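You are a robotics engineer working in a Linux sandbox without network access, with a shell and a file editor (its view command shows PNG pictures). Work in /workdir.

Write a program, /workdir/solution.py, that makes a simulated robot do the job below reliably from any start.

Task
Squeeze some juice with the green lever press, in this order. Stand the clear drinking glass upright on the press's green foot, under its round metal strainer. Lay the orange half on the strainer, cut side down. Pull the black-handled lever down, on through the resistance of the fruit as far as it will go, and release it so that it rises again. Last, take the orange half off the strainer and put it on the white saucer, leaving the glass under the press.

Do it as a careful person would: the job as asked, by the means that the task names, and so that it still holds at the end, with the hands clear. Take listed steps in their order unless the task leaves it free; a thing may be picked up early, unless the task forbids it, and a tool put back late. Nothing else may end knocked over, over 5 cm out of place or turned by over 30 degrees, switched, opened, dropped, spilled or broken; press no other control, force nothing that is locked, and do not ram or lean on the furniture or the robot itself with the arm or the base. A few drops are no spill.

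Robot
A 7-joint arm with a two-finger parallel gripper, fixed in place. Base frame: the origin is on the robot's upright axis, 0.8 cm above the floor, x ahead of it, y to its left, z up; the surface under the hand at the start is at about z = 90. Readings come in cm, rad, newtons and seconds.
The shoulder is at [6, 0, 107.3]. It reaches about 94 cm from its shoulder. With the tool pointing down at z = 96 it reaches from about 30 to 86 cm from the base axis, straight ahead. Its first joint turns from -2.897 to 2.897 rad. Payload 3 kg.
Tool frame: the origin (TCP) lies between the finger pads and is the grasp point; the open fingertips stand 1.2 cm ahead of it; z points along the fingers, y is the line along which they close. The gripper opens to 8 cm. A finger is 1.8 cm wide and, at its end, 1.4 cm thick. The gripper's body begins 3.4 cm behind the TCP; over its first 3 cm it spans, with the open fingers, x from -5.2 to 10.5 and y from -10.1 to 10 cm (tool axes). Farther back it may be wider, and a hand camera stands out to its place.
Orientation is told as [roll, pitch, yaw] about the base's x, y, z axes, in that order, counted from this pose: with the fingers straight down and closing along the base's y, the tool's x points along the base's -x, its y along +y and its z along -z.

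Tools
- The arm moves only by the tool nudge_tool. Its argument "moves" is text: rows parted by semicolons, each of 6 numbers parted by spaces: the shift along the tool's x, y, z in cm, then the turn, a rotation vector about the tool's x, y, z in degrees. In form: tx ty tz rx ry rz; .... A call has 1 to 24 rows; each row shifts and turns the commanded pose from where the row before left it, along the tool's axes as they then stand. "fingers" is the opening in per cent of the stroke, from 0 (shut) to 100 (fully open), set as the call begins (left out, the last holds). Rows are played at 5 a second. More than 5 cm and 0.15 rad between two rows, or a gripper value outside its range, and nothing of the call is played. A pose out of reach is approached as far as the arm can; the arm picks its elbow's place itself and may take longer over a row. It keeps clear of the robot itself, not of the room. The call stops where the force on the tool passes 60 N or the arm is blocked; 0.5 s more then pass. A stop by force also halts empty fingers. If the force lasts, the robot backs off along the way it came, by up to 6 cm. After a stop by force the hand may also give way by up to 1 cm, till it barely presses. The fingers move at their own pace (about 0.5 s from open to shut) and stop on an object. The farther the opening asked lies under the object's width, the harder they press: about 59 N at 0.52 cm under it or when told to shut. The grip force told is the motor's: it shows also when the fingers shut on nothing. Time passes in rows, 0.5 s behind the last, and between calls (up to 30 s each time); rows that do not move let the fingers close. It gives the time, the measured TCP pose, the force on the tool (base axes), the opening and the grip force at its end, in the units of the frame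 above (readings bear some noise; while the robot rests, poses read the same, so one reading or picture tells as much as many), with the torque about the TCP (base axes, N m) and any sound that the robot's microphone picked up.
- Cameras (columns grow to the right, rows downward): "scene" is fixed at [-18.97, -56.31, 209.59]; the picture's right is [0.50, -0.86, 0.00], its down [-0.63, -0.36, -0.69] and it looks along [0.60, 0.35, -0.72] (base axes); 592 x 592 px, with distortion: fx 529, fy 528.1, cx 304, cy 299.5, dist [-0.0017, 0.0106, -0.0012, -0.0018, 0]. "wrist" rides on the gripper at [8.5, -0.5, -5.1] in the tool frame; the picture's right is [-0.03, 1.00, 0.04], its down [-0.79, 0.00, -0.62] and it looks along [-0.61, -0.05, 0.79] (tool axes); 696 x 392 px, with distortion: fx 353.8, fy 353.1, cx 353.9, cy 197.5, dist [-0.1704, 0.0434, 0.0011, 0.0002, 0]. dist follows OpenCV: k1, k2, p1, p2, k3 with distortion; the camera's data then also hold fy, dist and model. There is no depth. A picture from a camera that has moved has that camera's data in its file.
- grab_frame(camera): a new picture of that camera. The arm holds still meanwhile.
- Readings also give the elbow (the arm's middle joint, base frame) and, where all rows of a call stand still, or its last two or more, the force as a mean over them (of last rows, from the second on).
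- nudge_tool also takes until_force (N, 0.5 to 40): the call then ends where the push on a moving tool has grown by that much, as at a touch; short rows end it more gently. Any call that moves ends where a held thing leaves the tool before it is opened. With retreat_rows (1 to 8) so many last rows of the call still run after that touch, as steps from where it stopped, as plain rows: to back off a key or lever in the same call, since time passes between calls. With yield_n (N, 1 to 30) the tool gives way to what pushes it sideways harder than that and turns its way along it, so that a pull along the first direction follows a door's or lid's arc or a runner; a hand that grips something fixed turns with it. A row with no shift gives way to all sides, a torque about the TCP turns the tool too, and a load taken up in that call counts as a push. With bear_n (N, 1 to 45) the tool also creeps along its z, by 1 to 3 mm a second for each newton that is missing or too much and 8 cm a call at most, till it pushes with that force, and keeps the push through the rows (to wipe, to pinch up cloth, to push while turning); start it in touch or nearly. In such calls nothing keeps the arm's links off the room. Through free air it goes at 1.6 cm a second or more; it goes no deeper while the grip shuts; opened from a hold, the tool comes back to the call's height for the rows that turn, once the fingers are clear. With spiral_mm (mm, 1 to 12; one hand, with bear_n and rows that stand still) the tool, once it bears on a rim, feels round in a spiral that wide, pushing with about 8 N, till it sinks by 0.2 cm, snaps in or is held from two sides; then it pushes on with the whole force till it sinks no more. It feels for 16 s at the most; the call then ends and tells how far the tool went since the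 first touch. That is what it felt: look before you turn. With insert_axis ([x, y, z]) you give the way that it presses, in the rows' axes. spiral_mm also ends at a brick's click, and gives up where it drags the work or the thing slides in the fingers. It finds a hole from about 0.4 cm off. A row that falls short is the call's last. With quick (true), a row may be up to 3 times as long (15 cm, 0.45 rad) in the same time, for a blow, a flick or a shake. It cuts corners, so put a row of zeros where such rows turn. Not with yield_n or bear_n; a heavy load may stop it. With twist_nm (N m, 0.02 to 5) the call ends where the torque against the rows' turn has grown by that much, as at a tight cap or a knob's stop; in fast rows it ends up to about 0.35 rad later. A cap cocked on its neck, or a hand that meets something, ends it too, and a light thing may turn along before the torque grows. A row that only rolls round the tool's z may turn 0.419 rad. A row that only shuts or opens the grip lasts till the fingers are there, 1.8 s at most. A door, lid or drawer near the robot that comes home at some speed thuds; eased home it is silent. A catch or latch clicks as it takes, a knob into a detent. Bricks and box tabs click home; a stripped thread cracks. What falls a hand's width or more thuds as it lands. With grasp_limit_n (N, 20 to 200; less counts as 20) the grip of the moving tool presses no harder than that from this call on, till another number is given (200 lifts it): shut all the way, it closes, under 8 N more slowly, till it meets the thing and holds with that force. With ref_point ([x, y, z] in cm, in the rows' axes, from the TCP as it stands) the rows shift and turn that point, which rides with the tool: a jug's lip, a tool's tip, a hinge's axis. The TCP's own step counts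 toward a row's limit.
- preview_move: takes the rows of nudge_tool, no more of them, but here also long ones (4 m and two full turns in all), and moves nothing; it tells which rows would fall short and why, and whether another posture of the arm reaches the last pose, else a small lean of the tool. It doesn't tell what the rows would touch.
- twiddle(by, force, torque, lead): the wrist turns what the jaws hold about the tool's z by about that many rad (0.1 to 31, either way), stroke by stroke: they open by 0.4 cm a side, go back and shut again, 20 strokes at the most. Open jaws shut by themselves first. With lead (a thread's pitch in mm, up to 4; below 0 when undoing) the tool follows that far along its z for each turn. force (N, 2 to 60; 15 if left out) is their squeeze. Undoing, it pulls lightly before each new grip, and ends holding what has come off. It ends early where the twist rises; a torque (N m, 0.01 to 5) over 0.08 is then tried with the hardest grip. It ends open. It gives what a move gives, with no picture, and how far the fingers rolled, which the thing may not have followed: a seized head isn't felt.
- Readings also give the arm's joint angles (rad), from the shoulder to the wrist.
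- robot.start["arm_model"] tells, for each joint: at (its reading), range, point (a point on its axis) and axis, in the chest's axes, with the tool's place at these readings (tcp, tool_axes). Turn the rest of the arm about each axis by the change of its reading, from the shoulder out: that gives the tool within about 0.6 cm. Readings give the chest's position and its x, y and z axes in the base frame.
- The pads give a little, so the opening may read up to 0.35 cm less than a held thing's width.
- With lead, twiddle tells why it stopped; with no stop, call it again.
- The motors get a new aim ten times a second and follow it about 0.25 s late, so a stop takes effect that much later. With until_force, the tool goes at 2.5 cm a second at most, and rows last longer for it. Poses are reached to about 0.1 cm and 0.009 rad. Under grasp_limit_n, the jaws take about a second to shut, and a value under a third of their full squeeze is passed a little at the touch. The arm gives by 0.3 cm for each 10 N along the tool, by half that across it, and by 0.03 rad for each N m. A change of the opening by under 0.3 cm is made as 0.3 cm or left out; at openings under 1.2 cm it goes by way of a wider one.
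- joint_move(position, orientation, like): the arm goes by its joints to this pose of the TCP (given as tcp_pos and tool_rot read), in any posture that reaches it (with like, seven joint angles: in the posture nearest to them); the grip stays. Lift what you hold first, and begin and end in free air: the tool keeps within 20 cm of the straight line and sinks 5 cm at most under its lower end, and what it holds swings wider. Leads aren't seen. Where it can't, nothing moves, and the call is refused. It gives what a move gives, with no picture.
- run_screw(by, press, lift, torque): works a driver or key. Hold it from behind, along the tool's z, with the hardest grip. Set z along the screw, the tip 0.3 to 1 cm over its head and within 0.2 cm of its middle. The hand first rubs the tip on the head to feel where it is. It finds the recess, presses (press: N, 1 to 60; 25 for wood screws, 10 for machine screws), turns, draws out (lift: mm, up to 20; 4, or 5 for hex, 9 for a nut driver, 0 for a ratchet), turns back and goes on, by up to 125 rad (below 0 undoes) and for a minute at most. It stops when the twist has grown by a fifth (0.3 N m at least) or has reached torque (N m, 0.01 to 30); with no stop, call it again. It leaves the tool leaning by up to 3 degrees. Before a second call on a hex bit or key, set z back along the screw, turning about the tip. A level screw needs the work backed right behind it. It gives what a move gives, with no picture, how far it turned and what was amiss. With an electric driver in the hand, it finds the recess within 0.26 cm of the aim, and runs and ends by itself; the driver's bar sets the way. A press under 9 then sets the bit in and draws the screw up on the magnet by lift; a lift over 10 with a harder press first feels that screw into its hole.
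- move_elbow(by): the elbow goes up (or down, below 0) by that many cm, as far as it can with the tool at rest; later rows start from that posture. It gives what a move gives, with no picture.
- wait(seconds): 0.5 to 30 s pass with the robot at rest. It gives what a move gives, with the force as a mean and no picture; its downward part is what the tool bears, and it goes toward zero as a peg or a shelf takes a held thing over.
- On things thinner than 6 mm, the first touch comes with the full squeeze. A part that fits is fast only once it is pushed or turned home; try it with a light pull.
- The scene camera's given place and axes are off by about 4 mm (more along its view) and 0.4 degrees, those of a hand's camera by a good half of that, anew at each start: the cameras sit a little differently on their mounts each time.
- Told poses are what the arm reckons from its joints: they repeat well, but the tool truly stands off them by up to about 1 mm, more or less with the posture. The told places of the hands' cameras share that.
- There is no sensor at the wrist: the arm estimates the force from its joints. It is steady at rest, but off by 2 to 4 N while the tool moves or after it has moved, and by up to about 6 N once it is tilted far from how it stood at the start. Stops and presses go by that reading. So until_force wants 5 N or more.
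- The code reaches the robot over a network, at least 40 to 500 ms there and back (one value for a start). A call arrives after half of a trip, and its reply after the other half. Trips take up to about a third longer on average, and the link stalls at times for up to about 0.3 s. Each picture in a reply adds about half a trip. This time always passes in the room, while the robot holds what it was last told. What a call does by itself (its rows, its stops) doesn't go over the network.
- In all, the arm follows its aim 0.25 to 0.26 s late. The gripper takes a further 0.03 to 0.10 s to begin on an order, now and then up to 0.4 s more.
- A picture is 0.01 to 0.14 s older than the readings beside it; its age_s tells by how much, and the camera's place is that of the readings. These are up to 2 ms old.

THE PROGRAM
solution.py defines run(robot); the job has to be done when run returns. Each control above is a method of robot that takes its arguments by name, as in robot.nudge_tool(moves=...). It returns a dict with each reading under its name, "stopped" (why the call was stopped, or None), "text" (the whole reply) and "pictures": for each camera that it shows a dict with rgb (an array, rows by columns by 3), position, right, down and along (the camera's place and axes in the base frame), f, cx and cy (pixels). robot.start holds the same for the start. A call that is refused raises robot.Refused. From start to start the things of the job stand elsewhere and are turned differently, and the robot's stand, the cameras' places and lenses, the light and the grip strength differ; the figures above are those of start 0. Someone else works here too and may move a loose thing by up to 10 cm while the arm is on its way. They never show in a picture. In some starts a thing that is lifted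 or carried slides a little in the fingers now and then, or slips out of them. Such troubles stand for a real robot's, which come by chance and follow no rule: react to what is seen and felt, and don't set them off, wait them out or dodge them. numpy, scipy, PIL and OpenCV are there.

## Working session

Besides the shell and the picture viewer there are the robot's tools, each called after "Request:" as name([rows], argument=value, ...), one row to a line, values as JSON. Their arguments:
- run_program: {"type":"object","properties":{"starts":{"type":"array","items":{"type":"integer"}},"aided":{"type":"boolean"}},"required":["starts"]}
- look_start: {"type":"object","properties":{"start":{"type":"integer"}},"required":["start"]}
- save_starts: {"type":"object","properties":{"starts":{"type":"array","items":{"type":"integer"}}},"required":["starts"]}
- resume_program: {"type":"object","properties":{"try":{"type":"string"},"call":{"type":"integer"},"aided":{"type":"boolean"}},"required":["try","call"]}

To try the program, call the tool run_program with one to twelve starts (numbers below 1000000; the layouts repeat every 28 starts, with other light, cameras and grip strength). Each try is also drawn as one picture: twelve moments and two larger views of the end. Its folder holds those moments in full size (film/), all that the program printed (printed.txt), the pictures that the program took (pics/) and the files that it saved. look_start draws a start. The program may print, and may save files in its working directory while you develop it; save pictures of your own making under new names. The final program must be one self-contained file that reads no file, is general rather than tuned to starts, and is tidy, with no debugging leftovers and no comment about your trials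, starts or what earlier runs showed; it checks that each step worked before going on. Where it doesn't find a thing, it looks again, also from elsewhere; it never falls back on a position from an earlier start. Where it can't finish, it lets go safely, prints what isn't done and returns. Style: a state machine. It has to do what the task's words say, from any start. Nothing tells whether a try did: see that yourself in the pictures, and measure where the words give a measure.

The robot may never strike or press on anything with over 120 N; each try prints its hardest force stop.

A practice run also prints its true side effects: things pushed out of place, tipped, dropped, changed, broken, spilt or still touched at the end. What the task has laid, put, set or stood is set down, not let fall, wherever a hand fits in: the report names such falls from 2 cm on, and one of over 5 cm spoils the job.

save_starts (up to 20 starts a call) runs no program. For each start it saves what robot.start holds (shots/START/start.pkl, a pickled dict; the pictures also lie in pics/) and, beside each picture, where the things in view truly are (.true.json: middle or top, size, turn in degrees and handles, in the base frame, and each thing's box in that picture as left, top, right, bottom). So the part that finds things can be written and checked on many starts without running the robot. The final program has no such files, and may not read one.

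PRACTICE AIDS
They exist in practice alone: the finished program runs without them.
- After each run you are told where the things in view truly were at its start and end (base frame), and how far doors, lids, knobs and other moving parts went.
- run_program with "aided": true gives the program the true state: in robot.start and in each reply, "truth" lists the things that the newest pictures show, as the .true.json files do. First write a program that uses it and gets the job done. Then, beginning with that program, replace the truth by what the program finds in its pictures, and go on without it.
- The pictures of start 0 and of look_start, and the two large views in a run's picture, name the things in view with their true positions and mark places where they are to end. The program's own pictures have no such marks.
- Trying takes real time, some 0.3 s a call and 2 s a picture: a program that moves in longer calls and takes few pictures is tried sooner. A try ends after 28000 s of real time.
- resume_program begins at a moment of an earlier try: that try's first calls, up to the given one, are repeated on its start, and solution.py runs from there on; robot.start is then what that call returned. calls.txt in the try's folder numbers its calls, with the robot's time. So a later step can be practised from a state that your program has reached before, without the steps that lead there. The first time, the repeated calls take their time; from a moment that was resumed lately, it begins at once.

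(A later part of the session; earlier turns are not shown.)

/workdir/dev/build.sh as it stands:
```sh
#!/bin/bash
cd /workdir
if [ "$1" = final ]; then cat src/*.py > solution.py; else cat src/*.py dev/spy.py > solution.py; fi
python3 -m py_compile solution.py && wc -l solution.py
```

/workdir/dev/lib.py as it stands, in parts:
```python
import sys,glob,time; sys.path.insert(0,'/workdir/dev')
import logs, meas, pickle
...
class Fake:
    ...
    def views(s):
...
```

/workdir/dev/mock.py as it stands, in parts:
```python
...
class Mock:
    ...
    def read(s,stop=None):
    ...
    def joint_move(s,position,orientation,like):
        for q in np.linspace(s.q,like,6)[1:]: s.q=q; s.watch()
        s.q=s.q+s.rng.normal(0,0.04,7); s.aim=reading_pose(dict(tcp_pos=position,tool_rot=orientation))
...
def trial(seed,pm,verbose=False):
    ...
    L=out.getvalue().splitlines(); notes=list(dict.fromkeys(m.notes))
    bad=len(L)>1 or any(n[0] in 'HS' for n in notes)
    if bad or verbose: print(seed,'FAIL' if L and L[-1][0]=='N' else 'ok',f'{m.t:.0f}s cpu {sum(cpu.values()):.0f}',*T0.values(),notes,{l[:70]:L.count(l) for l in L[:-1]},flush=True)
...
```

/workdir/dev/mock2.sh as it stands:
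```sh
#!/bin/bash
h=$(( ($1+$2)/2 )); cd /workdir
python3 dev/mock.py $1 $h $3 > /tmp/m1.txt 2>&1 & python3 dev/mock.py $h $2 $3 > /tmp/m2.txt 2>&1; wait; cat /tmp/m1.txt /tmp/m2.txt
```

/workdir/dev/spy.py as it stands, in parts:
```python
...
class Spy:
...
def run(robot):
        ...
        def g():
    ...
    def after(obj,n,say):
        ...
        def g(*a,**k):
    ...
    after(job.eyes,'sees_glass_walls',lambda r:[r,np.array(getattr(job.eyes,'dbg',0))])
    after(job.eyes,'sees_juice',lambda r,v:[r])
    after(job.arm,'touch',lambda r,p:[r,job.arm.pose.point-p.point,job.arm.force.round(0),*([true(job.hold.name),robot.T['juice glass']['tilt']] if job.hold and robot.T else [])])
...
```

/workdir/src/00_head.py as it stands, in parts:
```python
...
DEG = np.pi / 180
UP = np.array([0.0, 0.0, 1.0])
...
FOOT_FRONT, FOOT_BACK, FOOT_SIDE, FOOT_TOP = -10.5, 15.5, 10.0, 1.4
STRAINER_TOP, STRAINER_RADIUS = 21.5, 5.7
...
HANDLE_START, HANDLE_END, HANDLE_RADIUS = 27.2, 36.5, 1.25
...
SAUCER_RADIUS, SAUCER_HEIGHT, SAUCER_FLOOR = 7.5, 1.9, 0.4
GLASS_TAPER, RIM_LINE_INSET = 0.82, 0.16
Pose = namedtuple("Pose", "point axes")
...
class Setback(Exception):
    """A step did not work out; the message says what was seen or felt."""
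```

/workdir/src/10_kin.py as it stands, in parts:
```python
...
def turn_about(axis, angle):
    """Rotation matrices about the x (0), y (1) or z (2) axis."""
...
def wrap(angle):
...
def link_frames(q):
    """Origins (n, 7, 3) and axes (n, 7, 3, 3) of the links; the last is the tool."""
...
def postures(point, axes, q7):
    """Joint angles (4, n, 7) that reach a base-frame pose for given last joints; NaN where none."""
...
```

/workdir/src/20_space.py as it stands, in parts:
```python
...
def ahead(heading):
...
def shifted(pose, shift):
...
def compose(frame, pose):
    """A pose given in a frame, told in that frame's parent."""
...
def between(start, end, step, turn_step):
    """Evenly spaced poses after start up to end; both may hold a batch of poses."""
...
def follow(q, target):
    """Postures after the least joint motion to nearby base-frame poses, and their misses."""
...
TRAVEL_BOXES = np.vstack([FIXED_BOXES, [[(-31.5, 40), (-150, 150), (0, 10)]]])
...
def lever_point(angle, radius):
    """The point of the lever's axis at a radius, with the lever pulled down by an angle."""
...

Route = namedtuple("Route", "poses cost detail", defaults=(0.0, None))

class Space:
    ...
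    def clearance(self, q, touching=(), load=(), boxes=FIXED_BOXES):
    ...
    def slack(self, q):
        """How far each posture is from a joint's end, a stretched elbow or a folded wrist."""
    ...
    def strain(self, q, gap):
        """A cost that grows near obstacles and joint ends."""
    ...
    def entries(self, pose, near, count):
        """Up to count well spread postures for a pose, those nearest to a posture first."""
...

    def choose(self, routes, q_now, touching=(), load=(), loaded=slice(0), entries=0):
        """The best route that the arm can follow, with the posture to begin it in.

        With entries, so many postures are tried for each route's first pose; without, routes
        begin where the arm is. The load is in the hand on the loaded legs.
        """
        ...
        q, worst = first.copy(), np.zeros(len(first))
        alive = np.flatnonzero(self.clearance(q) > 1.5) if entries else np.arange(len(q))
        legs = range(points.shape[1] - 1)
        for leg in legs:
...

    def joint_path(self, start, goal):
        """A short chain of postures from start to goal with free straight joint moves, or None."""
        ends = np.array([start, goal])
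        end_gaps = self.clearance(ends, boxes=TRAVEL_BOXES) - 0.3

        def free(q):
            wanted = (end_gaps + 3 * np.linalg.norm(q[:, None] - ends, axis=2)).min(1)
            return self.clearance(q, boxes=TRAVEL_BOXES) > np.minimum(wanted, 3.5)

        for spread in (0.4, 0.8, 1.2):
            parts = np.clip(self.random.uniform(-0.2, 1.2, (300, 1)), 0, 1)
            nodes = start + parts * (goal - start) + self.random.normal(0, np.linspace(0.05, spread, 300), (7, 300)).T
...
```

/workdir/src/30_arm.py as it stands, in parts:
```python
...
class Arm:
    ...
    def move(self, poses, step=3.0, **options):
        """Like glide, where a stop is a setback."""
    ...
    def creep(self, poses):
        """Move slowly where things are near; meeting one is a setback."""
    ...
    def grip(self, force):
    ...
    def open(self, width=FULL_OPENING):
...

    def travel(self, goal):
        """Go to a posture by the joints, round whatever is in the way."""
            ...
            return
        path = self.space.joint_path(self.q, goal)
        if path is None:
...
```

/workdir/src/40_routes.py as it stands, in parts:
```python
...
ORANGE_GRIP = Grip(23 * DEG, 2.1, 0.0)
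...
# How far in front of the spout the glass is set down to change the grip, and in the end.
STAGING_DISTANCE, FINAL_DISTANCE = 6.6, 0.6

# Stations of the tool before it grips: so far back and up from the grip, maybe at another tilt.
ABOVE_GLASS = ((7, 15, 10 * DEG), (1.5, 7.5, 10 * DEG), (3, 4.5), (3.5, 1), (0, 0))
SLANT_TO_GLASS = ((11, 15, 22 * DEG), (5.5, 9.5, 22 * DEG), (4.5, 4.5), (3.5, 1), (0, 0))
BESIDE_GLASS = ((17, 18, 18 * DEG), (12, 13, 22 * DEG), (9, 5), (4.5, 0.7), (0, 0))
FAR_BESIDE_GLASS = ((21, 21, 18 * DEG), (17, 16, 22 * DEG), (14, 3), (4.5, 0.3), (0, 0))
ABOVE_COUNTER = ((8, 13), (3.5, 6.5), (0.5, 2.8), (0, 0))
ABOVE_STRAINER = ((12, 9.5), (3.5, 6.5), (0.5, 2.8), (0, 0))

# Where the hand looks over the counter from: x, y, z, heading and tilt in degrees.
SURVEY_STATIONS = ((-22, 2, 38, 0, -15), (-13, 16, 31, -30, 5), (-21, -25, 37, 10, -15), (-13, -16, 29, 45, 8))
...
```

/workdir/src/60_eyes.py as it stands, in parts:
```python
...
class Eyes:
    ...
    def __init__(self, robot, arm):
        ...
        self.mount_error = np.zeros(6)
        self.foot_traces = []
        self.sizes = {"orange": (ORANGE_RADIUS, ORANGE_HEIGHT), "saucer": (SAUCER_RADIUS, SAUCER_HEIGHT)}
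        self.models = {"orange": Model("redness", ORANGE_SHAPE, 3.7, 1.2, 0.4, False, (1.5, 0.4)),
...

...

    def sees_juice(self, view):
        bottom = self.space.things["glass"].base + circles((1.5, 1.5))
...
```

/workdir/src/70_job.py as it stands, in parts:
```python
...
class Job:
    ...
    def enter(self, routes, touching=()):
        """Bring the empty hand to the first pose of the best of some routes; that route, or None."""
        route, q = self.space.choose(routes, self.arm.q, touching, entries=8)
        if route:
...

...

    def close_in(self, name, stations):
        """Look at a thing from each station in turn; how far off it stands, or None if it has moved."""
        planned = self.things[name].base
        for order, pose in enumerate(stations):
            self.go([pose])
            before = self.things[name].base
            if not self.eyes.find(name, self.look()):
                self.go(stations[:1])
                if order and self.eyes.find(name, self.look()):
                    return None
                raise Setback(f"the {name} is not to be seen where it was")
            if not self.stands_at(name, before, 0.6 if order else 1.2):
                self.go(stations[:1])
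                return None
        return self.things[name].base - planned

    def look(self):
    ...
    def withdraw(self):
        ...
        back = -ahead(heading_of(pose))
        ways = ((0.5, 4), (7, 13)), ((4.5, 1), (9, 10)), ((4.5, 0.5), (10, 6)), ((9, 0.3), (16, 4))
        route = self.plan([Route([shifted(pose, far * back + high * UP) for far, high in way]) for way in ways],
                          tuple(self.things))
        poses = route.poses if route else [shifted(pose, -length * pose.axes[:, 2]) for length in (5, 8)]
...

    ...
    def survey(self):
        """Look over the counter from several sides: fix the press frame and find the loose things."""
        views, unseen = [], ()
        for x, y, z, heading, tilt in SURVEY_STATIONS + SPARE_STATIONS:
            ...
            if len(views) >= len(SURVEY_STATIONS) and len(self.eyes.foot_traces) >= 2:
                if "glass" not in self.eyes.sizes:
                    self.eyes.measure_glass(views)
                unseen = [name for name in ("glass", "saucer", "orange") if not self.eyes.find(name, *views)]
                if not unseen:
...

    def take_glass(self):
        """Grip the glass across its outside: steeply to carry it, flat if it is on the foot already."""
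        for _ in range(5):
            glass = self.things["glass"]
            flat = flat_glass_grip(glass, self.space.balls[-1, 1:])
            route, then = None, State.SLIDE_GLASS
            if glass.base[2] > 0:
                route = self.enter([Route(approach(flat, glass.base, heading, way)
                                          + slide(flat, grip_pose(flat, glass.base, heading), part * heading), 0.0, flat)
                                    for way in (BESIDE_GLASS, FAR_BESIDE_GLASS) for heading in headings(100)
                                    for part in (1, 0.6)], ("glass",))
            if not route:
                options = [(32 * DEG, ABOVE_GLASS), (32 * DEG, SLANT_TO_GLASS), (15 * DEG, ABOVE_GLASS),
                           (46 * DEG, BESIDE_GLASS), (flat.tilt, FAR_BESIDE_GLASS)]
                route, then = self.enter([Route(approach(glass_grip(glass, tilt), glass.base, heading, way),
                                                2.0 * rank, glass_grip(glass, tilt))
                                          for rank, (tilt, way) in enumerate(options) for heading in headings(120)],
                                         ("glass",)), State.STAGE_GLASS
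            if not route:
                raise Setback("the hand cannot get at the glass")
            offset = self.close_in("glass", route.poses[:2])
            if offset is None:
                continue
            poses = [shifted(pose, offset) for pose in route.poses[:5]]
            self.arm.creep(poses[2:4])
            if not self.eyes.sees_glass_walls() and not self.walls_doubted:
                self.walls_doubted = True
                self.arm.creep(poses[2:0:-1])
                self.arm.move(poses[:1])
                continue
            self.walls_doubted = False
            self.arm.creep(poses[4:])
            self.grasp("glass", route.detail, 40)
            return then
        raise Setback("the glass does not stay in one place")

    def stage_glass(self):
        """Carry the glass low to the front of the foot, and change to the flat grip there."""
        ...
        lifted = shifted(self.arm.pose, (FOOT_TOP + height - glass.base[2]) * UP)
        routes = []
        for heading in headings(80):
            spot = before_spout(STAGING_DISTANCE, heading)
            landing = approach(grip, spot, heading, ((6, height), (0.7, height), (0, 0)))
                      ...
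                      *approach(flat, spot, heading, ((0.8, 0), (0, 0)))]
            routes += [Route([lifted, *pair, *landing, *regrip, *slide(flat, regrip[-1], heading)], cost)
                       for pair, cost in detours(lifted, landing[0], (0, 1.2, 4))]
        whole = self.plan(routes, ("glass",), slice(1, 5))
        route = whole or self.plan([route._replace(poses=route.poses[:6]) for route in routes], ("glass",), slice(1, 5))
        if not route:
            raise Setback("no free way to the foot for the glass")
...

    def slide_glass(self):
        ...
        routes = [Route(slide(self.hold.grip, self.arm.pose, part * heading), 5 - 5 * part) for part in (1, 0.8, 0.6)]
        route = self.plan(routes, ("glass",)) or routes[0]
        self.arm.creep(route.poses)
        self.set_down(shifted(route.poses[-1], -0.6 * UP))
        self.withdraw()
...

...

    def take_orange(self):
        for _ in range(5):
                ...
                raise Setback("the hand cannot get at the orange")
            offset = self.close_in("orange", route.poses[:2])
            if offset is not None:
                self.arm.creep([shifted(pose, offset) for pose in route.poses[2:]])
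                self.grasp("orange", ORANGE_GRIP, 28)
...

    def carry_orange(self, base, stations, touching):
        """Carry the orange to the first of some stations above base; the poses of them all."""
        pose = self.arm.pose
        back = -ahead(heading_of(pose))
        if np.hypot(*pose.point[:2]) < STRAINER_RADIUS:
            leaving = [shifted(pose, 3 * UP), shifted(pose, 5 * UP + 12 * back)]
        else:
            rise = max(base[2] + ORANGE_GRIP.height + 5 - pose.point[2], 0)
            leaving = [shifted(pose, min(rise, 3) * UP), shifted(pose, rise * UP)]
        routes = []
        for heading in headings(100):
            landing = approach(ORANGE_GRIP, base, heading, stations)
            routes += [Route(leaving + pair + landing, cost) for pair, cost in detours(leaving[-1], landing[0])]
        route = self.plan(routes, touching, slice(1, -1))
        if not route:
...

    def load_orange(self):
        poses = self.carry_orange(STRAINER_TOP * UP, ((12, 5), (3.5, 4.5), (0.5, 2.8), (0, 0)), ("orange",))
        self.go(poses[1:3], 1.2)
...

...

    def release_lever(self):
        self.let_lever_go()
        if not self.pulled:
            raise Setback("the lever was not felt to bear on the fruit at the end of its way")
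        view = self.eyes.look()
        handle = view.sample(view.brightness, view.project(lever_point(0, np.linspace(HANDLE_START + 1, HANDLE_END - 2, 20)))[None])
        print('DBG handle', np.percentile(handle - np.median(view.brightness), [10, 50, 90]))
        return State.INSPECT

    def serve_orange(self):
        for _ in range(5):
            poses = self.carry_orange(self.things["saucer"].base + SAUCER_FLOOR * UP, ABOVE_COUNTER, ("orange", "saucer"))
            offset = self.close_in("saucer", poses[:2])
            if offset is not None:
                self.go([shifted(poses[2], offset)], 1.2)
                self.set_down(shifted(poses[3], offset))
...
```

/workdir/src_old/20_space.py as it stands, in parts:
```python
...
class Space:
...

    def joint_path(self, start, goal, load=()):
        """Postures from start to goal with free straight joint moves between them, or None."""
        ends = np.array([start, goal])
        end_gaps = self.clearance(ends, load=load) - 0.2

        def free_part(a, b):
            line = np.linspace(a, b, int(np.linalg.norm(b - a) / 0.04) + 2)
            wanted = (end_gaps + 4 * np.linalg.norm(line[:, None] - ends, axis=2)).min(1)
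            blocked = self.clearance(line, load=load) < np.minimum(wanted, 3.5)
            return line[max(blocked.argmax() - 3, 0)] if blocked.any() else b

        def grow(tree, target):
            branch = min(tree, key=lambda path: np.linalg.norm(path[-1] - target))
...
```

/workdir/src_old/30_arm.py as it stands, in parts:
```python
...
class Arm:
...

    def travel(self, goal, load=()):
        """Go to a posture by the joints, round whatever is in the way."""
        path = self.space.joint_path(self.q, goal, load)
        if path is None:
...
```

```bash
cd /workdir && cat > dev/ed.py <<'E'
import re
def sub(f,a,b,n=1):
    p='/workdir/'+f; s=open(p).read(); assert s.count(a)==n,(f,s.count(a),a[:60]); open(p,'w').write(s.replace(a,b))
def func(f,name,new):
    p='/workdir/'+f; s=open(p).read()
    m=re.search(r'^( *)def '+name+r'\(.*\n(?:(?:\1 .*)?\n)*',s,re.M); assert m,name
    old=m.group(0); tail=old[len(old.rstrip('\n')):]
    open(p,'w').write(s[:m.start()]+(new.strip('\n')+tail if new.strip() else '')+s[m.end():])
E
cat > /tmp/e.py <<'E'
import sys; sys.path.insert(0,'/workdir/dev')
from ed import *
func('src/40_routes.py','detours','''
def detours(start, end, random, count, rise):
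    """Pairs of poses to pass between two poses, from the straight way to wide swings, with their costs."""
    turn = wrap(heading_of(end) - heading_of(start))
    for spread in np.linspace(0, 1, count):
        swing = spread * np.append(random.normal((-4, 0), 8), random.uniform(0, rise))
        yield [Pose(start.point + part * (end.point - start.point) + swing + random.normal(0, (4, 4, 0)) * spread,
                    turn_about(2, part * turn + random.normal(0, 0.4) * spread) @ start.axes)
               for part in np.sort(random.uniform(size=2))], 2 * swing[2] / rise
''')
func('src/60_eyes.py','measure_glass','''
    def measure_glass(self, view):
        """Add a view's dark rings to those seen before; the rim is at the height where most of them agree."""
        heights, eye = np.arange(8.5, 11.5, 0.02), view.pose.point
        for centre, radius in view.rings(view.brightness, COUNTER_AREA, 10.0, np.arange(2.7, 4.1, 0.1), 0.1, True):
            centre, factor, share = view.fit(view.brightness, circles((radius, 0)), centre, (0.4, 0.25), True, (0.01, 0.1))
            if share > 0.6:
                reach = (eye[2] - heights[:, None]) / (eye[2] - centre[2])
                self.rings.append((eye, eye * [1, 1, 0] + reach * [*(centre - eye)[:2], radius * factor]))
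        pairs = np.array([(first, second) for (here, first), (there, second) in combinations(self.rings, 2)
                          if np.linalg.norm(here - there) > 8]).reshape(-1, 2, len(heights), 3)
        agreement = np.maximum(1 - (((pairs[:, 0] - pairs[:, 1]) / [0.5, 0.5, 0.12]) ** 2).sum(2), 0)
        best = agreement.sum(0).argmax()
        if agreement[:, best].sum() > 0.4 and 0 < best < len(heights) - 1:
            radius, height = np.median(pairs[agreement[:, best] > 0, :, best, 2]), heights[best]
            self.sizes["glass"] = radius + RIM_LINE_INSET, height
            self.models["glass"] = Model("brightness", circles((radius, height)), radius, height, 0.1, True, (0.5, 0.25))
''')
sub('src/60_eyes.py','''        self.foot_traces = []
''','''        self.foot_traces, self.rings = [], []
''')
sub('src/60_eyes.py','''    def sees_juice(self, view):''','''    def sees_lever_up(self):
        view = self.look()
        handle = lever_point(0, np.linspace(HANDLE_START + 1, HANDLE_END - 2, 20))
        return (view.sample(view.brightness, view.project(handle)[None]) < np.median(view.brightness) - 0.7).mean() > 0.5

    def sees_juice(self, view):''')
J='src/70_job.py'
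func(J,'release_lever','''
    def release_lever(self):
        self.let_lever_go()
        if not self.pulled:
            raise Setback("the lever was not felt to bear on the fruit at the end of its way")
        if not self.eyes.sees_lever_up():
            raise Setback("the handle is not seen at the top of its way")
        return State.INSPECT
''')
sub(J,'''        route = self.plan([Route([shifted(pose, far * back + high * UP) for far, high in way]) for way in ways],
                          tuple(self.things))''','''        route = self.plan([Route([shifted(pose, far * back + high * UP) for far, high in way], 20.0 * rank)
                           for rank, way in enumerate(ways)], tuple(self.things))''')
sub(J,"ways = ((0.5, 4), (7, 13)), ((4.5, 1)","ways = ((0.5, 4), (7, 13)), ((0.5, 4), (3.5, 6.5)), ((4.5, 1)")
sub(J,'''                if "glass" not in self.eyes.sizes:
                    self.eyes.measure_glass(views)
''','''                for view in views[measured:]:
                    self.eyes.measure_glass(view)
                measured = len(views)
''')
sub(J,"views, unseen = [], ()","views, measured, unseen = [], 0, ()")
func(J,'close_in','''
    def close_in(self, name, stations):
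        """Look at a thing from each station in turn; tell whether it has stayed in its place."""
        for order, pose in enumerate(stations):
            self.go([pose])
            before = self.things[name].base
            if not self.look_for(name):
                self.go(stations[:1])
                if order and self.look_for(name):
                    return False
                raise Setback(f"the {name} is not to be seen where it was")
            if not self.stands_at(name, before, 0.6 if order else 1.2):
                self.go(stations[:1])
                return False
        return True
''')
func(J,'look','''
    def look_for(self, name):
        held = [self.arm.pose.point - ORANGE_GRIP.height * UP + 1.15 * (ORANGE_SHAPE - 0.5 * UP)] if self.hold else []
        view = self.eyes.look(held)
        if name == "glass":
            self.eyes.measure_glass(view)
        return self.eyes.find(name, view)
''')
func(J,'take_glass','''
    def take_glass(self):
        """Grip the glass across its outside: steeply to carry it, flat if it is on the foot already."""
        def way_in(tilt, heading, stations):
            return approach(glass_grip(self.things["glass"], tilt), self.things["glass"].base, heading, stations)

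        for _ in range(5):
            flat = flat_glass_grip(self.things["glass"], self.space.balls[-1, 1:])
            route, then = None, State.SLIDE_GLASS
            if self.things["glass"].base[2] > 0:
                ways = product([flat.tilt], headings(100), (BESIDE_GLASS, FAR_BESIDE_GLASS))
                route = self.enter([Route(way_in(*way) + slide(flat, way_in(*way)[-1], part * way[1]), 0.0, way)
                                    for way in ways for part in (1, 0.6)], ("glass",))
            if not route:
                options = [(32 * DEG, ABOVE_GLASS), (32 * DEG, SLANT_TO_GLASS), (15 * DEG, ABOVE_GLASS),
                           (46 * DEG, BESIDE_GLASS), (flat.tilt, FAR_BESIDE_GLASS)]
                routes = [Route(way_in(tilt, heading, stations), 2.0 * rank, (tilt, heading, stations))
                          for rank, (tilt, stations) in enumerate(options) for heading in headings(120)]
                route, then = self.enter(routes, ("glass",)), State.STAGE_GLASS
            if not route:
                raise Setback("the hand cannot get at the glass")
            if not self.close_in("glass", route.poses[:2]):
                continue
            poses = way_in(*route.detail)
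            self.arm.creep(poses[2:4])
            if not self.eyes.sees_glass_walls() and not self.walls_doubted:
                self.walls_doubted = True
                self.arm.creep(poses[2:0:-1])
                self.arm.move(poses[:1])
                continue
            self.walls_doubted = False
            self.arm.creep(poses[4:])
            self.grasp("glass", glass_grip(self.things["glass"], route.detail[0]), 40)
            return then
        raise Setback("the glass does not stay in one place")
''')
sub(J,'''    def close_in(self''','''    def plan_carry(self, leaving, landings, touching, loaded, rise):
        """The best route from the leaving poses by two free ones to one of some landings, or None."""
        landings = [poses for poses in landings if self.space.choose([Route(poses)], self.arm.q, touching, entries=6)[0]]
        for _ in range(4):
            route = self.plan([Route(leaving + pair + poses, cost) for poses in landings for pair, cost in
                               detours(leaving[-1], poses[0], self.space.random, 300 // len(landings), rise)],
                              touching, loaded)
            if route:
                return route
        return None

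    def close_in(self''')
sub(J,'''        routes = []
        for heading in headings(80):
            spot''','''        landings = []
        for heading in headings(80):
            spot''')
sub(J,'''            routes += [Route([lifted, *pair, *landing, *regrip, *slide(flat, regrip[-1], heading)], cost)
                       for pair, cost in detours(lifted, landing[0], (0, 1.2, 4))]
        whole = self.plan(routes, ("glass",), slice(1, 5))
        route = whole or self.plan([route._replace(poses=route.poses[:6]) for route in routes], ("glass",), slice(1, 5))
''','''            landings.append(landing + regrip + slide(flat, regrip[-1], heading))
        whole = self.plan_carry([lifted], landings, ("glass",), slice(1, 5), 4)
        route = whole or self.plan_carry([lifted], [poses[:3] for poses in landings], ("glass",), slice(1, 5), 4)
''')
sub(J,'''            offset = self.close_in("orange", route.poses[:2])
            if offset is not None:
                self.arm.creep([shifted(pose, offset) for pose in route.poses[2:]])''','''            if self.close_in("orange", route.poses[:2]):
                self.arm.creep([shifted(pose, self.things["orange"].base - base) for pose in route.poses[2:]])''')
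func(J,'carry_orange','''
    def carry_orange(self, base, stations, touching):
        """Carry the orange to the first of some stations above base; the poses of them all."""
        pose = self.arm.pose
        far = 12 if np.hypot(*pose.point[:2]) < STRAINER_RADIUS else 0
        leaving = [shifted(pose, 3 * UP), shifted(pose, 5 * UP - far * ahead(heading_of(pose)))]
        landings = [approach(ORANGE_GRIP, base, heading, stations) for heading in headings(100)]
        route = self.plan_carry(leaving, landings, touching, slice(1, -1), 12)
        if not route:
            raise Setback("no free way for the orange")
        self.go(route.poses[:1], 1.0)
        self.go(route.poses[1:5], 2.0)
        return route.poses[4:]
''')
sub(J,'''            poses = self.carry_orange(self.things["saucer"].base + SAUCER_FLOOR * UP, ABOVE_COUNTER, ("orange", "saucer"))
            offset = self.close_in("saucer", poses[:2])
            if offset is not None:
''','''            base = self.things["saucer"].base
            poses = self.carry_orange(base + SAUCER_FLOOR * UP, ABOVE_COUNTER, ("orange", "saucer"))
            if self.close_in("saucer", poses[:2]):
                offset = self.things["saucer"].base - base
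''')
sub('src/20_space.py','''        alive = np.flatnonzero(self.clearance(q) > 1.5) if entries else np.arange(len(q))
''','''        alive = np.flatnonzero(self.clearance(q) > room)
''')
sub('src/20_space.py',"loaded=slice(0), entries=0):","loaded=slice(0), entries=0, room=-np.inf):")
sub('src/20_space.py',"begin where the arm is. The load is in the hand on the loaded legs.","begin where the arm is. The load is in the hand on the loaded legs. The arm must begin with room\n        round it.")
sub(J,"self.space.choose(routes, self.arm.q, touching, entries=8)","self.space.choose(routes, self.arm.q, touching, entries=8, room=1.5)")
sub('dev/spy.py',"after(job.eyes,'sees_juice',lambda r,v:[r])","after(job.eyes,'sees_juice',lambda r,v:[r]); after(job.eyes,'sees_lever_up',lambda r:[r])")
E
python3 /tmp/e.py && dev/build.sh && time dev/mock2.sh 0 40 0
cat > /tmp/t2.py <<'E'
import sys; sys.path.insert(0,'/workdir/dev')
from lib import *
for run in sys.argv[1:]:
    run=run.split('/')[-1]
    f=Fake(run); V=[]
    for i,t,v in f.views():
        if t not in('survey','take_glass'): break
        if t=='survey' and len(f.eyes.foot_traces)<4: f.eyes.register(v)
        if v.pose.point[2]>16: V.append((i,t,v))
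    T=f.g.T[0]['juice glass']; o=[]
    for i,t,view in V:
        view.pose=f.eyes.camera_pose(view.picture,f.sp.site,f.eyes.mount_error)
        f.eyes.measure_glass(view); o.append(t[0]+str(np.array(f.eyes.sizes['glass'])*[2,1]-T['size'][::2]) if 'glass' in f.eyes.sizes else '-')
    print(run,*o)
E
python3 /tmp/t2.py runs/012* runs/013*
```

```text
1391 solution.py
0 FAIL 584s cpu 22 [-15. -39.] [-22.  21.] [ 6. 24.] [] {'LOAD_ORANGE: no free way for the orange': 10}
13 ok 253s cpu 13 [-26. -21.] [-22.  20.] [ 3. 18.] [] {'INSPECT: no free way for the arm': 1}
median/max time,cpu [226.48   6.28] [584.05  21.9 ]
25 FAIL 597s cpu 36 [-18.  -2.] [-21.  21.] [11. 17.] [] {'SERVE_ORANGE: no free way for the orange': 10}
28 FAIL 580s cpu 23 [-15. -39.] [-22.  21.] [ 6. 24.] [] {'LOAD_ORANGE: no free way for the orange': 10}
median/max time,cpu [225.32   6.24] [597.23  36.1 ]
012_start2 - - s[-0.08 -0.16] s[-0.02 -0.14] t[-0.02 -0.12] t[-0.04 -0.06]
013_start0 - s[0.03 0.06] s[0.   0.16] s[0.   0.16] t[-0.03  0.18] t[-0.06  0.18]
013_start1 - - s[-0.05  0.14] s[-0.05  0.14] t[-0.01 -0.  ] t[-0.01  0.02] s[-0.01  0.02] s[-0.01  0.02] s[-0.02  0.02] s[-0.03  0.02] t[-0.02 -0.  ] t[-0.03 -0.  ]
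013_start10 - s[ 0.07 -0.12] s[ 0.06 -0.08] s[ 0.06 -0.08] t[ 0.07 -0.12] t[ 0.08 -0.1 ]
013_start3 - - - - s[0.03 0.12] t[ 0.08 -0.02] t[0.07 0.02]
013_start5 - - s[-0.03 -0.2 ] s[-0.03 -0.2 ] t[-0.03 -0.1 ] t[-0.02 -0.1 ]
013_start6 - s[-0. -0.] s[-0.02 -0.04] s[-0.01 -0.04] t[-0.   -0.06] t[-0.   -0.06] t[ 0.   -0.08] t[ 0.   -0.08]
013_start8 - s[ 0.01 -0.08] s[-0.04  0.02] s[-0.02 -0.08] t[-0.03 -0.06] t[-0.03 -0.06] t[-0.03 -0.04] t[-0.03 -0.02] t[-0.03 -0.02] t[-0.03 -0.02]
013_start9 - - - - s[0.01 0.08] t[ 0.06 -0.1 ] t[ 0.03 -0.02]
real	2m57.969s
user	5m26.113s
sys	0m0.687s
```

```bash
cd /workdir && cat > /tmp/t1.py <<'E'
import sys; sys.path.insert(0,'/workdir/dev')
from mock import *
def show(sp,q,base,way,touch,hs):
    for h in hs:
        P=approach(ORANGE_GRIP,base,h*DEG,way)
        for q0 in sp.entries(P[0],q,12):
            if sp.choose([Route(P)],q0,touch)[0]: print('   h',h,q0,'%.1f'%sp.clearance(q0)[0])
for s in (0,25):
    m=Mock(s,0); j=Job(m); sp=j.space; sp.site=m.site; sp.things.update(m.T); sp.things['glass']=m.T['glass']._replace(base=FOOT_TOP*UP)
    if s==0: print(sp.limits.T)
    print(s,' strainer'); show(sp,m.q,STRAINER_TOP*UP,ABOVE_STRAINER,('orange',),(-30,0))
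    if s==0: print(' orange'); show(sp,m.q,m.T['orange'].base,ABOVE_COUNTER,('orange',),(-80,-70,80,100))
    else: print(' saucer'); show(sp,m.q,m.T['saucer'].base+0.4*UP,ABOVE_COUNTER,('orange','saucer'),(-20,-10))
E
python3 /tmp/t1.py; python3 dev/mock.py 0, 0 0 v | sed -n 7,9p;  python3 dev/mock.py 25, 0 0 v | sed -n 13,16p; python3 dev/mock.py 13, 0 0 v | grep -B3 -A3 "no free" | head -7
```

```text
[[-2.86 -1.73 -2.86  0.1  -2.86 -0.58 -3.65]
 [ 2.86  1.73  2.86  3.04  2.86  3.12  2.08]]
0  strainer
   h -30 [-0.12 -0.69 -0.01  2.43 -0.22  1.05  0.58] 2.5
   h -30 [ 0.23 -0.72 -0.26  2.42 -0.45  1.12  0.76] 5.5
   h -30 [-0.48 -0.73  0.27  2.44  0.04  1.03  0.37] -0.0
   h -30 [ 0.58 -0.81 -0.5   2.39 -0.68  1.25  0.94] 8.8
   h -30 [-0.81 -0.82  0.51  2.43  0.3   1.07  0.16] 0.1
   h -30 [ 0.94 -0.99 -0.67  2.36 -0.91  1.47  1.12] 8.8
   h -30 [-1.11 -0.97  0.68  2.41  0.56  1.18 -0.05] 2.3
   h -30 [-1.41 -1.2   0.78  2.37  0.83  1.38 -0.26] 8.8
   h -30 [ 1.28 -1.24 -0.73  2.33 -1.12  1.76  1.27] 8.8
   h -30 [-1.72 -1.49  0.76  2.33  1.08  1.69 -0.44] 8.3
   h 0 [-0.02 -0.76 -0.28  2.47 -0.15  1.02 -0.11] 4.1
   h 0 [ 0.3  -0.86 -0.5   2.45 -0.42  1.09  0.1 ] 9.6
   h 0 [-0.36 -0.73 -0.02  2.47  0.11  1.02 -0.32] 1.0
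   h 0 [ 0.61 -1.02 -0.67  2.42 -0.68  1.23  0.31] 9.8
   h 0 [-0.73 -0.75  0.25  2.45  0.37  1.07 -0.53] 1.5
   h 0 [ 0.9  -1.24 -0.75  2.39 -0.91  1.45  0.49] 9.8
   h 0 [-1.05 -0.84  0.47  2.43  0.6   1.18 -0.71] 1.6
   h 0 [ 1.19 -1.49 -0.74  2.36 -1.13  1.75  0.64] 9.8
   h 0 [-1.38 -0.99  0.64  2.4   0.83  1.36 -0.89] 7.5
   h 0 [-1.68 -1.2   0.72  2.37  1.03  1.6  -1.04] 9.8
   h 0 [-1.97 -1.44  0.71  2.34  1.22  1.9  -1.16] 8.6
 orange
   h -80 [ 1.7  -0.82 -0.9   2.56 -0.81  1.62 -3.53] 1.9
   h -80 [ 1.97 -1.12 -1.03  2.52 -0.97  1.88 -3.35] 1.9
   h -80 [-0.98  1.42  2.09  2.49 -1.09  2.15 -3.2 ] 1.9
   h -80 [-1.22  1.07  2.12  2.53 -0.94  1.83 -3.38] 1.9
   h -70 [ 2.09 -1.37 -1.01  2.57 -1.08  2.07 -3.38] 2.1
   h -70 [-1.18  1.19  2.16  2.59 -1.01  1.9  -3.47] 2.1
   h 80 [-1.15 -1.22  0.74  2.84  1.    1.7  -2.24] 2.9
   h 80 [-1.43 -1.49  0.85  2.81  1.13  2.01 -2.39] 4.3
   h 100 [-0.07 -0.68 -0.14  2.78  0.33  1.16 -1.97] 2.8
   h 100 [-0.44 -0.69  0.2   2.76  0.53  1.25 -2.15] 1.1
   h 100 [-0.82 -0.78  0.53  2.73  0.72  1.4  -2.33] 1.4
   h 100 [-1.16 -0.98  0.79  2.7   0.9   1.63 -2.51] 4.3
   h 100 [-1.46 -1.28  0.94  2.66  1.06  1.94 -2.69] 7.0
   h 100 [-2.31  1.19  2.15  2.76 -0.53  1.25 -1.22] 7.0
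   h 100 [ 1.63  1.34 -2.19  2.66  1.08  2.   -2.72] 7.0
25  strainer
   h -30 [-0.72 -0.35 -0.69  2.06 -0.21  0.97 -0.05] 5.6
   h -30 [-1.11 -0.28 -0.36  2.06 -0.03  0.95 -0.17] 5.6
   h -30 [-0.35 -0.52 -0.95  2.04 -0.47  1.03  0.13] 5.5
   h -30 [-0.1  -0.75 -1.06  2.01 -0.75  1.18  0.31] 7.8
   h -30 [-1.48 -0.26 -0.03  2.06  0.09  0.96 -0.26] 6.4
   h -30 [ 0.11 -1.02 -1.05  1.98 -1.03  1.4   0.46] 8.8
   h -30 [-1.87 -0.28  0.31  2.06  0.22  0.97 -0.35] 7.9
   h -30 [ 0.4  -1.42 -0.9   1.95 -1.38  1.78  0.58] 8.8
   h -30 [-2.29 -0.35  0.67  2.05  0.4   1.01 -0.47] 8.8
   h -30 [ 0.38  0.57 -2.15  2.02  0.72  1.16 -0.68] 8.6
   h -30 [ 0.12  0.83 -2.09  1.98  0.99  1.36 -0.83] 4.4
   h 0 [-0.64 -0.18 -0.95  1.86  0.16  1.13 -0.89] 8.1
   h 0 [-0.1  -0.61 -1.25  1.84 -0.38  1.17 -0.53] 8.5
   h 0 [ 0.07 -0.91 -1.2   1.81 -0.72  1.32 -0.32] 9.8
   h 0 [-1.27 -0.11 -0.38  1.85  0.29  1.15 -0.98] 8.8
   h 0 [ 0.23 -1.21 -1.08  1.78 -1.01  1.54 -0.17] 9.8
   h 0 [-1.66 -0.1  -0.02  1.85  0.34  1.16 -1.01] 9.2
   h 0 [ 0.4  -1.46 -0.92  1.76 -1.27  1.78 -0.08] 9.8
   h 0 [-2.06 -0.11  0.36  1.84  0.39  1.17 -1.04] 9.8
   h 0 [ 0.1   0.32 -1.95  1.82  0.68  1.3  -1.22] 9.8
   h 0 [-0.15  0.61 -1.91  1.79  0.96  1.49 -1.37] 9.0
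   h 0 [-2.61 -0.16  0.86  1.84  0.48  1.21 -1.1 ] 9.8
 saucer
   h -20 [ 0.46 -0.39 -1.57  2.19 -0.65  0.62  0.4 ] 1.6
   h -20 [ 0.49 -0.69 -1.51  2.15 -1.01  0.82  0.61] 2.1
   h -20 [ 0.55 -1.04 -1.42  2.12 -1.31  1.1   0.73] 2.1
   h -10 [ 0.44 -0.28 -1.6   2.21 -0.34  0.55 -0.02] 0.9
   h -10 [ 0.45 -0.52 -1.57  2.17 -0.71  0.66  0.22] 2.9
   h -10 [ 0.48 -0.8  -1.5   2.14 -1.03  0.86  0.4 ] 2.9
   h -10 [ 0.54 -1.19 -1.39  2.11 -1.35  1.17  0.52] 2.9
 73 TAKE_ORANGE [-13.   -0.   33.1] 0 [ 0.45 -0.89 -0.58  2.39 -0.49  1.26  0.18]
 96 LOAD_ORANGE [-21.71  20.57   2.1 ] -80 [ 1.8  -1.56 -1.36  2.77 -1.46  2.03 -3.38]
LOAD_ORANGE: no free way for the orange
 189 INSPECT [-5.74  6.06 58.36] 122 [-1.87 -0.35  0.35  1.87 -1.95  0.35 -0.78]
 198 TAKE_ORANGE [-13.    0.   33.1] 0 [-1.48 -0.08 -0.18  1.8   0.23  1.24 -0.95]
 209 SERVE_ORANGE [-0.07 -0.07 23.6 ] 0 [-1.51  0.17 -0.    1.76  0.34  0.93 -0.91]
SERVE_ORANGE: no free way for the orange
 38 STAGE_GLASS [-25.69 -21.43   7.63] 120 [-1.93 -0.54  0.8   2.67  0.66  1.46 -2.87]
 57 SLIDE_GLASS [-1.29 -7.3   9.34] 80 [-2.13  0.54  1.39  2.29  0.8   0.71 -2.03]
 69 INSPECT [ -1.81 -10.26  19.45] 80 [-2.52  0.42  1.72  2.24  0.77  0.94 -1.88]
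INSPECT: no free way for the arm
 69 RECOVER [ -1.81 -10.26  19.45] 80 [-2.52  0.42  1.72  2.24  0.77  0.94 -1.88]
 74 SURVEY [ -2.42 -13.7   25.95] 80 [-2.72  0.46  1.88  2.16  0.68  1.07 -1.76]
 99 TAKE_ORANGE [-13. -16.  29.] 45 [-2.01 -0.89  0.84  2.21  0.75  1.58 -1.35]
```

```bash
cd /workdir && cat > /tmp/e.py <<'E'
import sys; sys.path.insert(0,'/workdir/dev')
from ed import *
S='src/20_space.py'; J='src/70_job.py'; A='src/30_arm.py'
sub(S,'Route = namedtuple("Route", "poses cost detail", defaults=(0.0, None))','''# Poses of the tool to pass in straight lines, and the posture q to begin them in.
Route = namedtuple("Route", "poses cost detail q", defaults=(0.0, None, None))''')
func(S,'entries','''
    def entries(self, routes, near, weight=0.3):
        """Each route in several well spread postures, at a cost that grows with the way from a posture."""
        found = []
        for route in routes:
            q = postures(*compose(self.site, route.poses[0]), np.arange(*self.limits[6], 0.03)).reshape(-1, 7)
            q = q[np.isfinite(q).all(1)]
            q = q[(self.slack(q) > 0.1) & (abs(q[:, 2]) < 2.2) & (abs(q[:, 1]) < 1.55)]
            while len(q):
                ways = np.linalg.norm(q - near, axis=1)
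                found.append(route._replace(cost=route.cost + weight * ways.min(), q=q[ways.argmin()]))
                q = q[np.linalg.norm(q - found[-1].q, axis=1) > 0.5]
        return found
''')
func(S,'passable','''
    def passable(self, routes, touching=(), load=(), loaded=slice(0), room=-np.inf):
        """The routes that begin with so much room and that the arm can follow, the best first.

        The things named in touching are no obstacles, and the load is in the hand on the loaded legs.
        """
        if not routes:
            return []
        points = np.array([[pose.point for pose in route.poses] for route in routes])
        axes = np.array([[pose.axes for pose in route.poses] for route in routes])
        cost, q = np.array([route.cost for route in routes], float), np.array([route.q for route in routes])
        alive = np.flatnonzero(self.clearance(q) > room)
        legs = range(points.shape[1] - 1)
        for leg in legs:
            members, worst = alive, np.zeros(len(routes))
            for pose in between(*(Pose(points[members, end], axes[members, end]) for end in (leg, leg + 1)), 2.5, 0.15):
                rows = np.searchsorted(members, alive)
                moved, miss = follow(q[alive], compose(self.site, Pose(pose.point[rows], pose.axes[rows])))
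                gap = self.clearance(moved, touching, load if leg in legs[loaded] else ())
                motion = np.linalg.norm(moved - q[alive], axis=1)
                cost[alive] += 0.3 * motion
                worst[alive] = np.maximum(worst[alive], self.strain(moved, gap))
                q[alive] = moved
                alive = alive[(gap > 0) & (miss < 0.1) & (motion < 0.5) & (self.slack(moved) > 0.06)]
                if not len(alive):
                    return []
            cost += 2 * worst / len(legs)
        return [routes[index] for index in alive[cost[alive].argsort()]]
''')
sub(S,'''    def joint_path(self, start, goal):
        """A short chain of postures from start to goal with free straight joint moves, or None."""
        ends = np.array([start, goal])
        end_gaps = self.clearance(ends, boxes=TRAVEL_BOXES) - 0.3

        def free(q):
            wanted = (end_gaps + 3 * np.linalg.norm(q[:, None] - ends, axis=2)).min(1)
            return self.clearance(q, boxes=TRAVEL_BOXES) > np.minimum(wanted, 3.5)

        for spread in (0.4, 0.8, 1.2):
''','''    def joint_path(self, start, goal, load=()):
        """A short chain of postures from start to goal with free straight joint moves, or None."""
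        ends = np.array([start, goal])
        end_gaps = self.clearance(ends, (), load, TRAVEL_BOXES) - 0.3

        def free(q):
            wanted = (end_gaps + widening * np.linalg.norm(q[:, None] - ends, axis=2)).min(1)
            hangs = link_frames(q)[1][:, 6, 2, 2] < (-0.75 if load else 1)
            return hangs & (self.clearance(q, (), load, TRAVEL_BOXES) > np.minimum(wanted, 3.5))

        for widening, spread in product((3.0, 0.8), (0.4, 0.8, 1.2)):
''')
sub(A,'''    def travel(self, goal):''','''    def travel(self, goal, load=()):''')
sub(A,"joint_path(self.q, goal)","joint_path(self.q, goal, load)")
func(J,'enter','''
    def enter(self, routes, touching=(), towards=None):
        """Bring the empty hand to the first pose of the best of some routes; that route, or None.

        Postures near the one towards which it will go on are preferred. After setbacks the choice varies.
        """
        routes = [route._replace(cost=route.cost + self.space.random.uniform(0, max(self.setbacks - 1, 0)))
                  for route in routes]
        routes = self.space.entries(routes, self.arm.q) if towards is None else self.space.entries(routes, towards, 1.0)
        for route in self.space.passable(routes, touching, room=1.5)[:1]:
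            self.arm.travel(route.q)
            self.arm.move(route.poses[:1])
            return route
        return None
''')
func(J,'plan','''
    def load(self):
        return load_balls(self.hold.grip, self.things[self.hold.name]) if self.hold else ()

    def plan(self, routes, touching=(), loaded=slice(0)):
        """The poses of the best of some routes that lead on from where the hand is, or None."""
        routes = [route._replace(poses=[self.arm.pose] + route.poses, q=self.arm.q) for route in routes]
        return next((route.poses[1:] for route in self.space.passable(routes, touching, self.load(), loaded)), None)

    def landings(self, ways, touching):
        """Those of some ways to put a thing down that the arm can follow in any posture, the best first."""
        routes = [Route(poses, 0.0, index) for index, poses in enumerate(ways)]
        return self.space.passable(self.space.entries(routes, self.arm.q), touching)
''')
func(J,'plan_carry','''
    def plan_carry(self, leaving, landings, touching, loaded, rise):
        """Poses that lead through the leaving ones and two free ones into one of some landings, or None."""
        ways = {route.detail: route.poses for route in landings}.values()
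        for _ in range(3):
            poses = self.plan([Route(leaving + pair + way, cost) for way in ways for pair, cost in
                               detours(leaving[-1], way[0], self.space.random, 300 // len(ways), rise)], touching, loaded)
            if poses:
                return poses
        return None
''')
sub(J,'''        route = self.plan([Route([shifted(pose, far * back + high * UP) for far, high in way], 20.0 * rank)
                           for rank, way in enumerate(ways)], tuple(self.things))
        poses = route.poses if route else [shifted(pose, -length * pose.axes[:, 2]) for length in (5, 8)]
''','''        poses = self.plan([Route([shifted(pose, far * back + high * UP) for far, high in way], 20.0 * rank)
                           for rank, way in enumerate(ways)], tuple(self.things))
        poses = poses or [shifted(pose, -length * pose.axes[:, 2]) for length in (5, 8)]
''')
sub(J,'''                route, then = self.enter(routes, ("glass",)), State.STAGE_GLASS
''','''                landings = self.glass_landings(glass_grip(self.things["glass"], 32 * DEG), flat)
                route, then = self.enter(routes, ("glass",), landings[0].q), State.STAGE_GLASS
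''')
func(J,'stage_glass','''
    def glass_landings(self, grip, flat):
        """Ways to stand the glass on the foot; if the arm can, they go on into the flat grip and under the spout."""
        ways, halfway = [], glass_grip(self.things["glass"], (grip.tilt + flat.tilt) / 2)
        for heading in headings(80):
            spot = before_spout(STAGING_DISTANCE, heading)
            ways.append([*approach(grip, spot, heading, ((6, CARRY_HEIGHT), (0.7, CARRY_HEIGHT), (0, 0))),
                         grip_pose(halfway, spot, heading, 0.8), *approach(flat, spot, heading, ((0.8, 0), (0, 0))),
                         *slide(flat, grip_pose(flat, spot, heading), heading)])
        landings = self.landings(ways, ("glass",)) or self.landings([way[:3] for way in ways], ("glass",))
        if not landings:
            raise Setback("the hand cannot stand the glass on the foot")
        return landings

    def stage_glass(self):
        """Carry the glass low to the front of the foot, and change to the flat grip there."""
        flat = flat_glass_grip(self.things["glass"], self.space.balls[-1, 1:])
        lifted = [shifted(self.arm.pose, (FOOT_TOP + CARRY_HEIGHT - self.things["glass"].base[2]) * UP)]
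        landings = self.glass_landings(self.hold.grip, flat)
        short = [route._replace(poses=route.poses[:3]) for route in landings]
        poses = (self.plan_carry(lifted, landings, ("glass",), slice(1, 5), 4)
                 or self.plan_carry(lifted, short, ("glass",), slice(1, 5), 4))
        if not poses:
            raise Setback("no free way to the foot for the glass")
        self.go(poses[:1], 1.0)
        self.go(poses[1:4], 2.0)
        self.arm.creep(poses[4:5])
        self.set_down(poses[5])
        if len(poses) == 6:
            self.withdraw()
            return State.TAKE_GLASS
        self.arm.creep(poses[6:9])
        self.grasp("glass", flat, 40)
        return State.SLIDE_GLASS
''')
sub('src/40_routes.py','''STAGING_DISTANCE, FINAL_DISTANCE = 6.6, 0.6
''','''STAGING_DISTANCE, FINAL_DISTANCE = 6.6, 0.6
CARRY_HEIGHT = 2.1
''')
sub(J,'''        route = self.plan(routes, ("glass",)) or routes[0]
        self.arm.creep(route.poses)
        self.set_down(shifted(route.poses[-1], -0.6 * UP))''','''        poses = self.plan(routes, ("glass",)) or routes[0].poses
        self.arm.creep(poses)
        self.set_down(shifted(poses[-1], -0.6 * UP))''')
func(J,'take_orange','''
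    def orange_landings(self):
        """Ways to lay the orange where it belongs next."""
        base, stations = STRAINER_TOP * UP, ONTO_STRAINER
        if self.squeezed:
            base, stations = self.things["saucer"].base + SAUCER_FLOOR * UP, ABOVE_COUNTER
        landings = self.landings([approach(ORANGE_GRIP, base, heading, stations) for heading in headings(120)],
                                 ("orange", "saucer"))
        if not landings:
            raise Setback("the hand cannot reach the place for the orange")
        return landings

    def take_orange(self):
        for _ in range(5):
            base = self.things["orange"].base
            stations = ABOVE_STRAINER if base[2] > STRAINER_TOP - 1 else ABOVE_COUNTER
            routes = [Route(approach(ORANGE_GRIP, base, heading, stations), abs(heading)) for heading in headings(150)]
            touching = ("orange", "saucer") if self.stands_at("saucer", base, SAUCER_RADIUS) else ("orange",)
            route = self.enter(routes, touching, self.orange_landings()[0].q)
            if not route:
                raise Setback("the hand cannot get at the orange")
            if self.close_in("orange", route.poses[:2]):
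                self.arm.creep([shifted(pose, self.things["orange"].base - base) for pose in route.poses[2:]])
                self.grasp("orange", ORANGE_GRIP, 28)
                return State.SERVE_ORANGE if self.squeezed else State.LOAD_ORANGE
        raise Setback("the orange does not stay in one place")
''')
func(J,'carry_orange','''
    def carry_orange(self):
        """Carry the orange to the start of a way to lay it down; the poses of that way."""
        pose, landings = self.arm.pose, self.orange_landings()
        far = 12 if np.hypot(*pose.point[:2]) < STRAINER_RADIUS else 0
        leaving = [shifted(pose, 3 * UP), shifted(pose, 5 * UP - far * ahead(heading_of(pose)))]
        poses = self.plan_carry(leaving, landings, ("orange", "saucer"), slice(1, -1), 12)
        self.go(leaving[:1], 1.0)
        if poses:
            self.go(poses[1:5], 2.0)
            return poses[4:]
        self.go(leaving[1:], 2.0)
        self.arm.travel(landings[0].q, self.load())
        self.go(landings[0].poses[:1])
        return landings[0].poses
''')
sub(J,'''self.carry_orange(STRAINER_TOP * UP, ((12, 5), (3.5, 4.5), (0.5, 2.8), (0, 0)), ("orange",))''','self.carry_orange()')
sub(J,'''self.carry_orange(base + SAUCER_FLOOR * UP, ABOVE_COUNTER, ("orange", "saucer"))''','self.carry_orange()')
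sub('src/40_routes.py','''ABOVE_STRAINER = ((12, 9.5), (3.5, 6.5), (0.5, 2.8), (0, 0))
''','''ABOVE_STRAINER = ((12, 9.5), (3.5, 6.5), (0.5, 2.8), (0, 0))
ONTO_STRAINER = ((12, 5), (3.5, 4.5), (0.5, 2.8), (0, 0))
''')
sub('dev/mock.py','''        for q in np.linspace(s.q,like,6)[1:]''','''        if s.held: s.notes.append('JOINTCARRY')
        for q in np.linspace(s.q,like,6)[1:]''')
sub('dev/mock.py',"n[0] in 'HS'","n[0] in 'HSJ'")
E
python3 /tmp/e.py && dev/build.sh && time dev/mock2.sh 0 28 0; time dev/mock2.sh 40 80 0.6
```

```text
Traceback (most recent call last):
  File "/workdir/dev/mock.py", line 94, in <module>
    m,j,c=trial(seed,float(a[3]),len(a)>4); C.append((m.t,sum(c.values())))
          ~~~~~^^^^^^^^^^^^^^^^^^^^^^^^^^^
  File "/workdir/dev/mock.py", line 86, in trial
    with contextlib.redirect_stdout(sys.stdout if verbose else out): job.run()
                                                                     ~~~~~~~^^
  File "<string>", line 960, in run
  File "/workdir/dev/mock.py", line 82, in g
    try: return f()
                ~^^
  File "<string>", line 1129, in survey
  File "<string>", line 993, in enter
  File "<string>", line 333, in choose
  File "<string>", line 316, in entries
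AttributeError: 'numpy.ndarray' object has no attribute 'poses'
Traceback (most recent call last):
  File "/workdir/dev/mock.py", line 94, in <module>
    m,j,c=trial(seed,float(a[3]),len(a)>4); C.append((m.t,sum(c.values())))
          ~~~~~^^^^^^^^^^^^^^^^^^^^^^^^^^^
  File "/workdir/dev/mock.py", line 86, in trial
    with contextlib.redirect_stdout(sys.stdout if verbose else out): job.run()
                                                                     ~~~~~~~^^
  File "<string>", line 960, in run
  File "/workdir/dev/mock.py", line 82, in g
    try: return f()
                ~^^
  File "<string>", line 1129, in survey
  File "<string>", line 993, in enter
  File "<string>", line 333, in choose
  File "<string>", line 316, in entries
AttributeError: 'numpy.ndarray' object has no attribute 'poses'Traceback (most recent call last):
  File "/tmp/e.py", line 20, in <module>
    func(S,'passable','''
    ~~~~^^^^^^^^^^^^^^^^^
        def passable(self, routes, touching=(), load=(), loaded=slice(0), room=-np.inf):
        ^^^^^^^^^^^^^^^^^^^^^^^^^^^^^^^^^^^^^^^^^^^^^^^^^^^^^^^^^^^^^^^^^^^^^^^^^^^^^^^^
    ...<25 lines>...
            return [routes[index] for index in alive[cost[alive].argsort()]]
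            ^^^^^^^^^^^^^^^^^^^^^^^^^^^^^^^^^^^^^^^^^^^^^^^^^^^^^^^^^^^^^^^^
    ''')
    ^^^^
  File "/workdir/dev/ed.py", line 6, in func
    m=re.search(r'^( *)def '+name+r'\(.*\n(?:(?:\1 .*)?\n)*',s,re.M); assert m,name
                                                                             ^
AssertionError: passable

real	0m0.652s
user	0m1.170s
sys	0m0.111s
```

```bash
cd /workdir && sed -i "4,5d" /tmp/e.py && sed -i "s/func(S,'passable'/func(S,'choose'/" /tmp/e.py && python3 /tmp/e.py && dev/build.sh && time dev/mock2.sh 0 28 0 && time dev/mock2.sh 40 80 0.6
```

```text
1416 solution.py
median/max time,cpu [228.88   6.06] [234.77   9.13]
median/max time,cpu [230.57   6.12] [241.34   6.87]
51 ok 269s cpu 12 [-24. -30.] [-21.  20.] [ 6. 19.] ['glass->[-15. -27.]', 'orange->[-21.  11.]', 'saucer->[15. 22.]'] {'INSPECT: no free way for the arm': 1}
median/max time,cpu [240.09   7.39] [268.57  11.98]
median/max time,cpu [240.44   7.28] [252.55  12.  ]
real	1m30.809s
user	2m54.:00s
sys	0m0.236s

real	2m39.324s
user	5m15.192s
sys	0m0.254s
```

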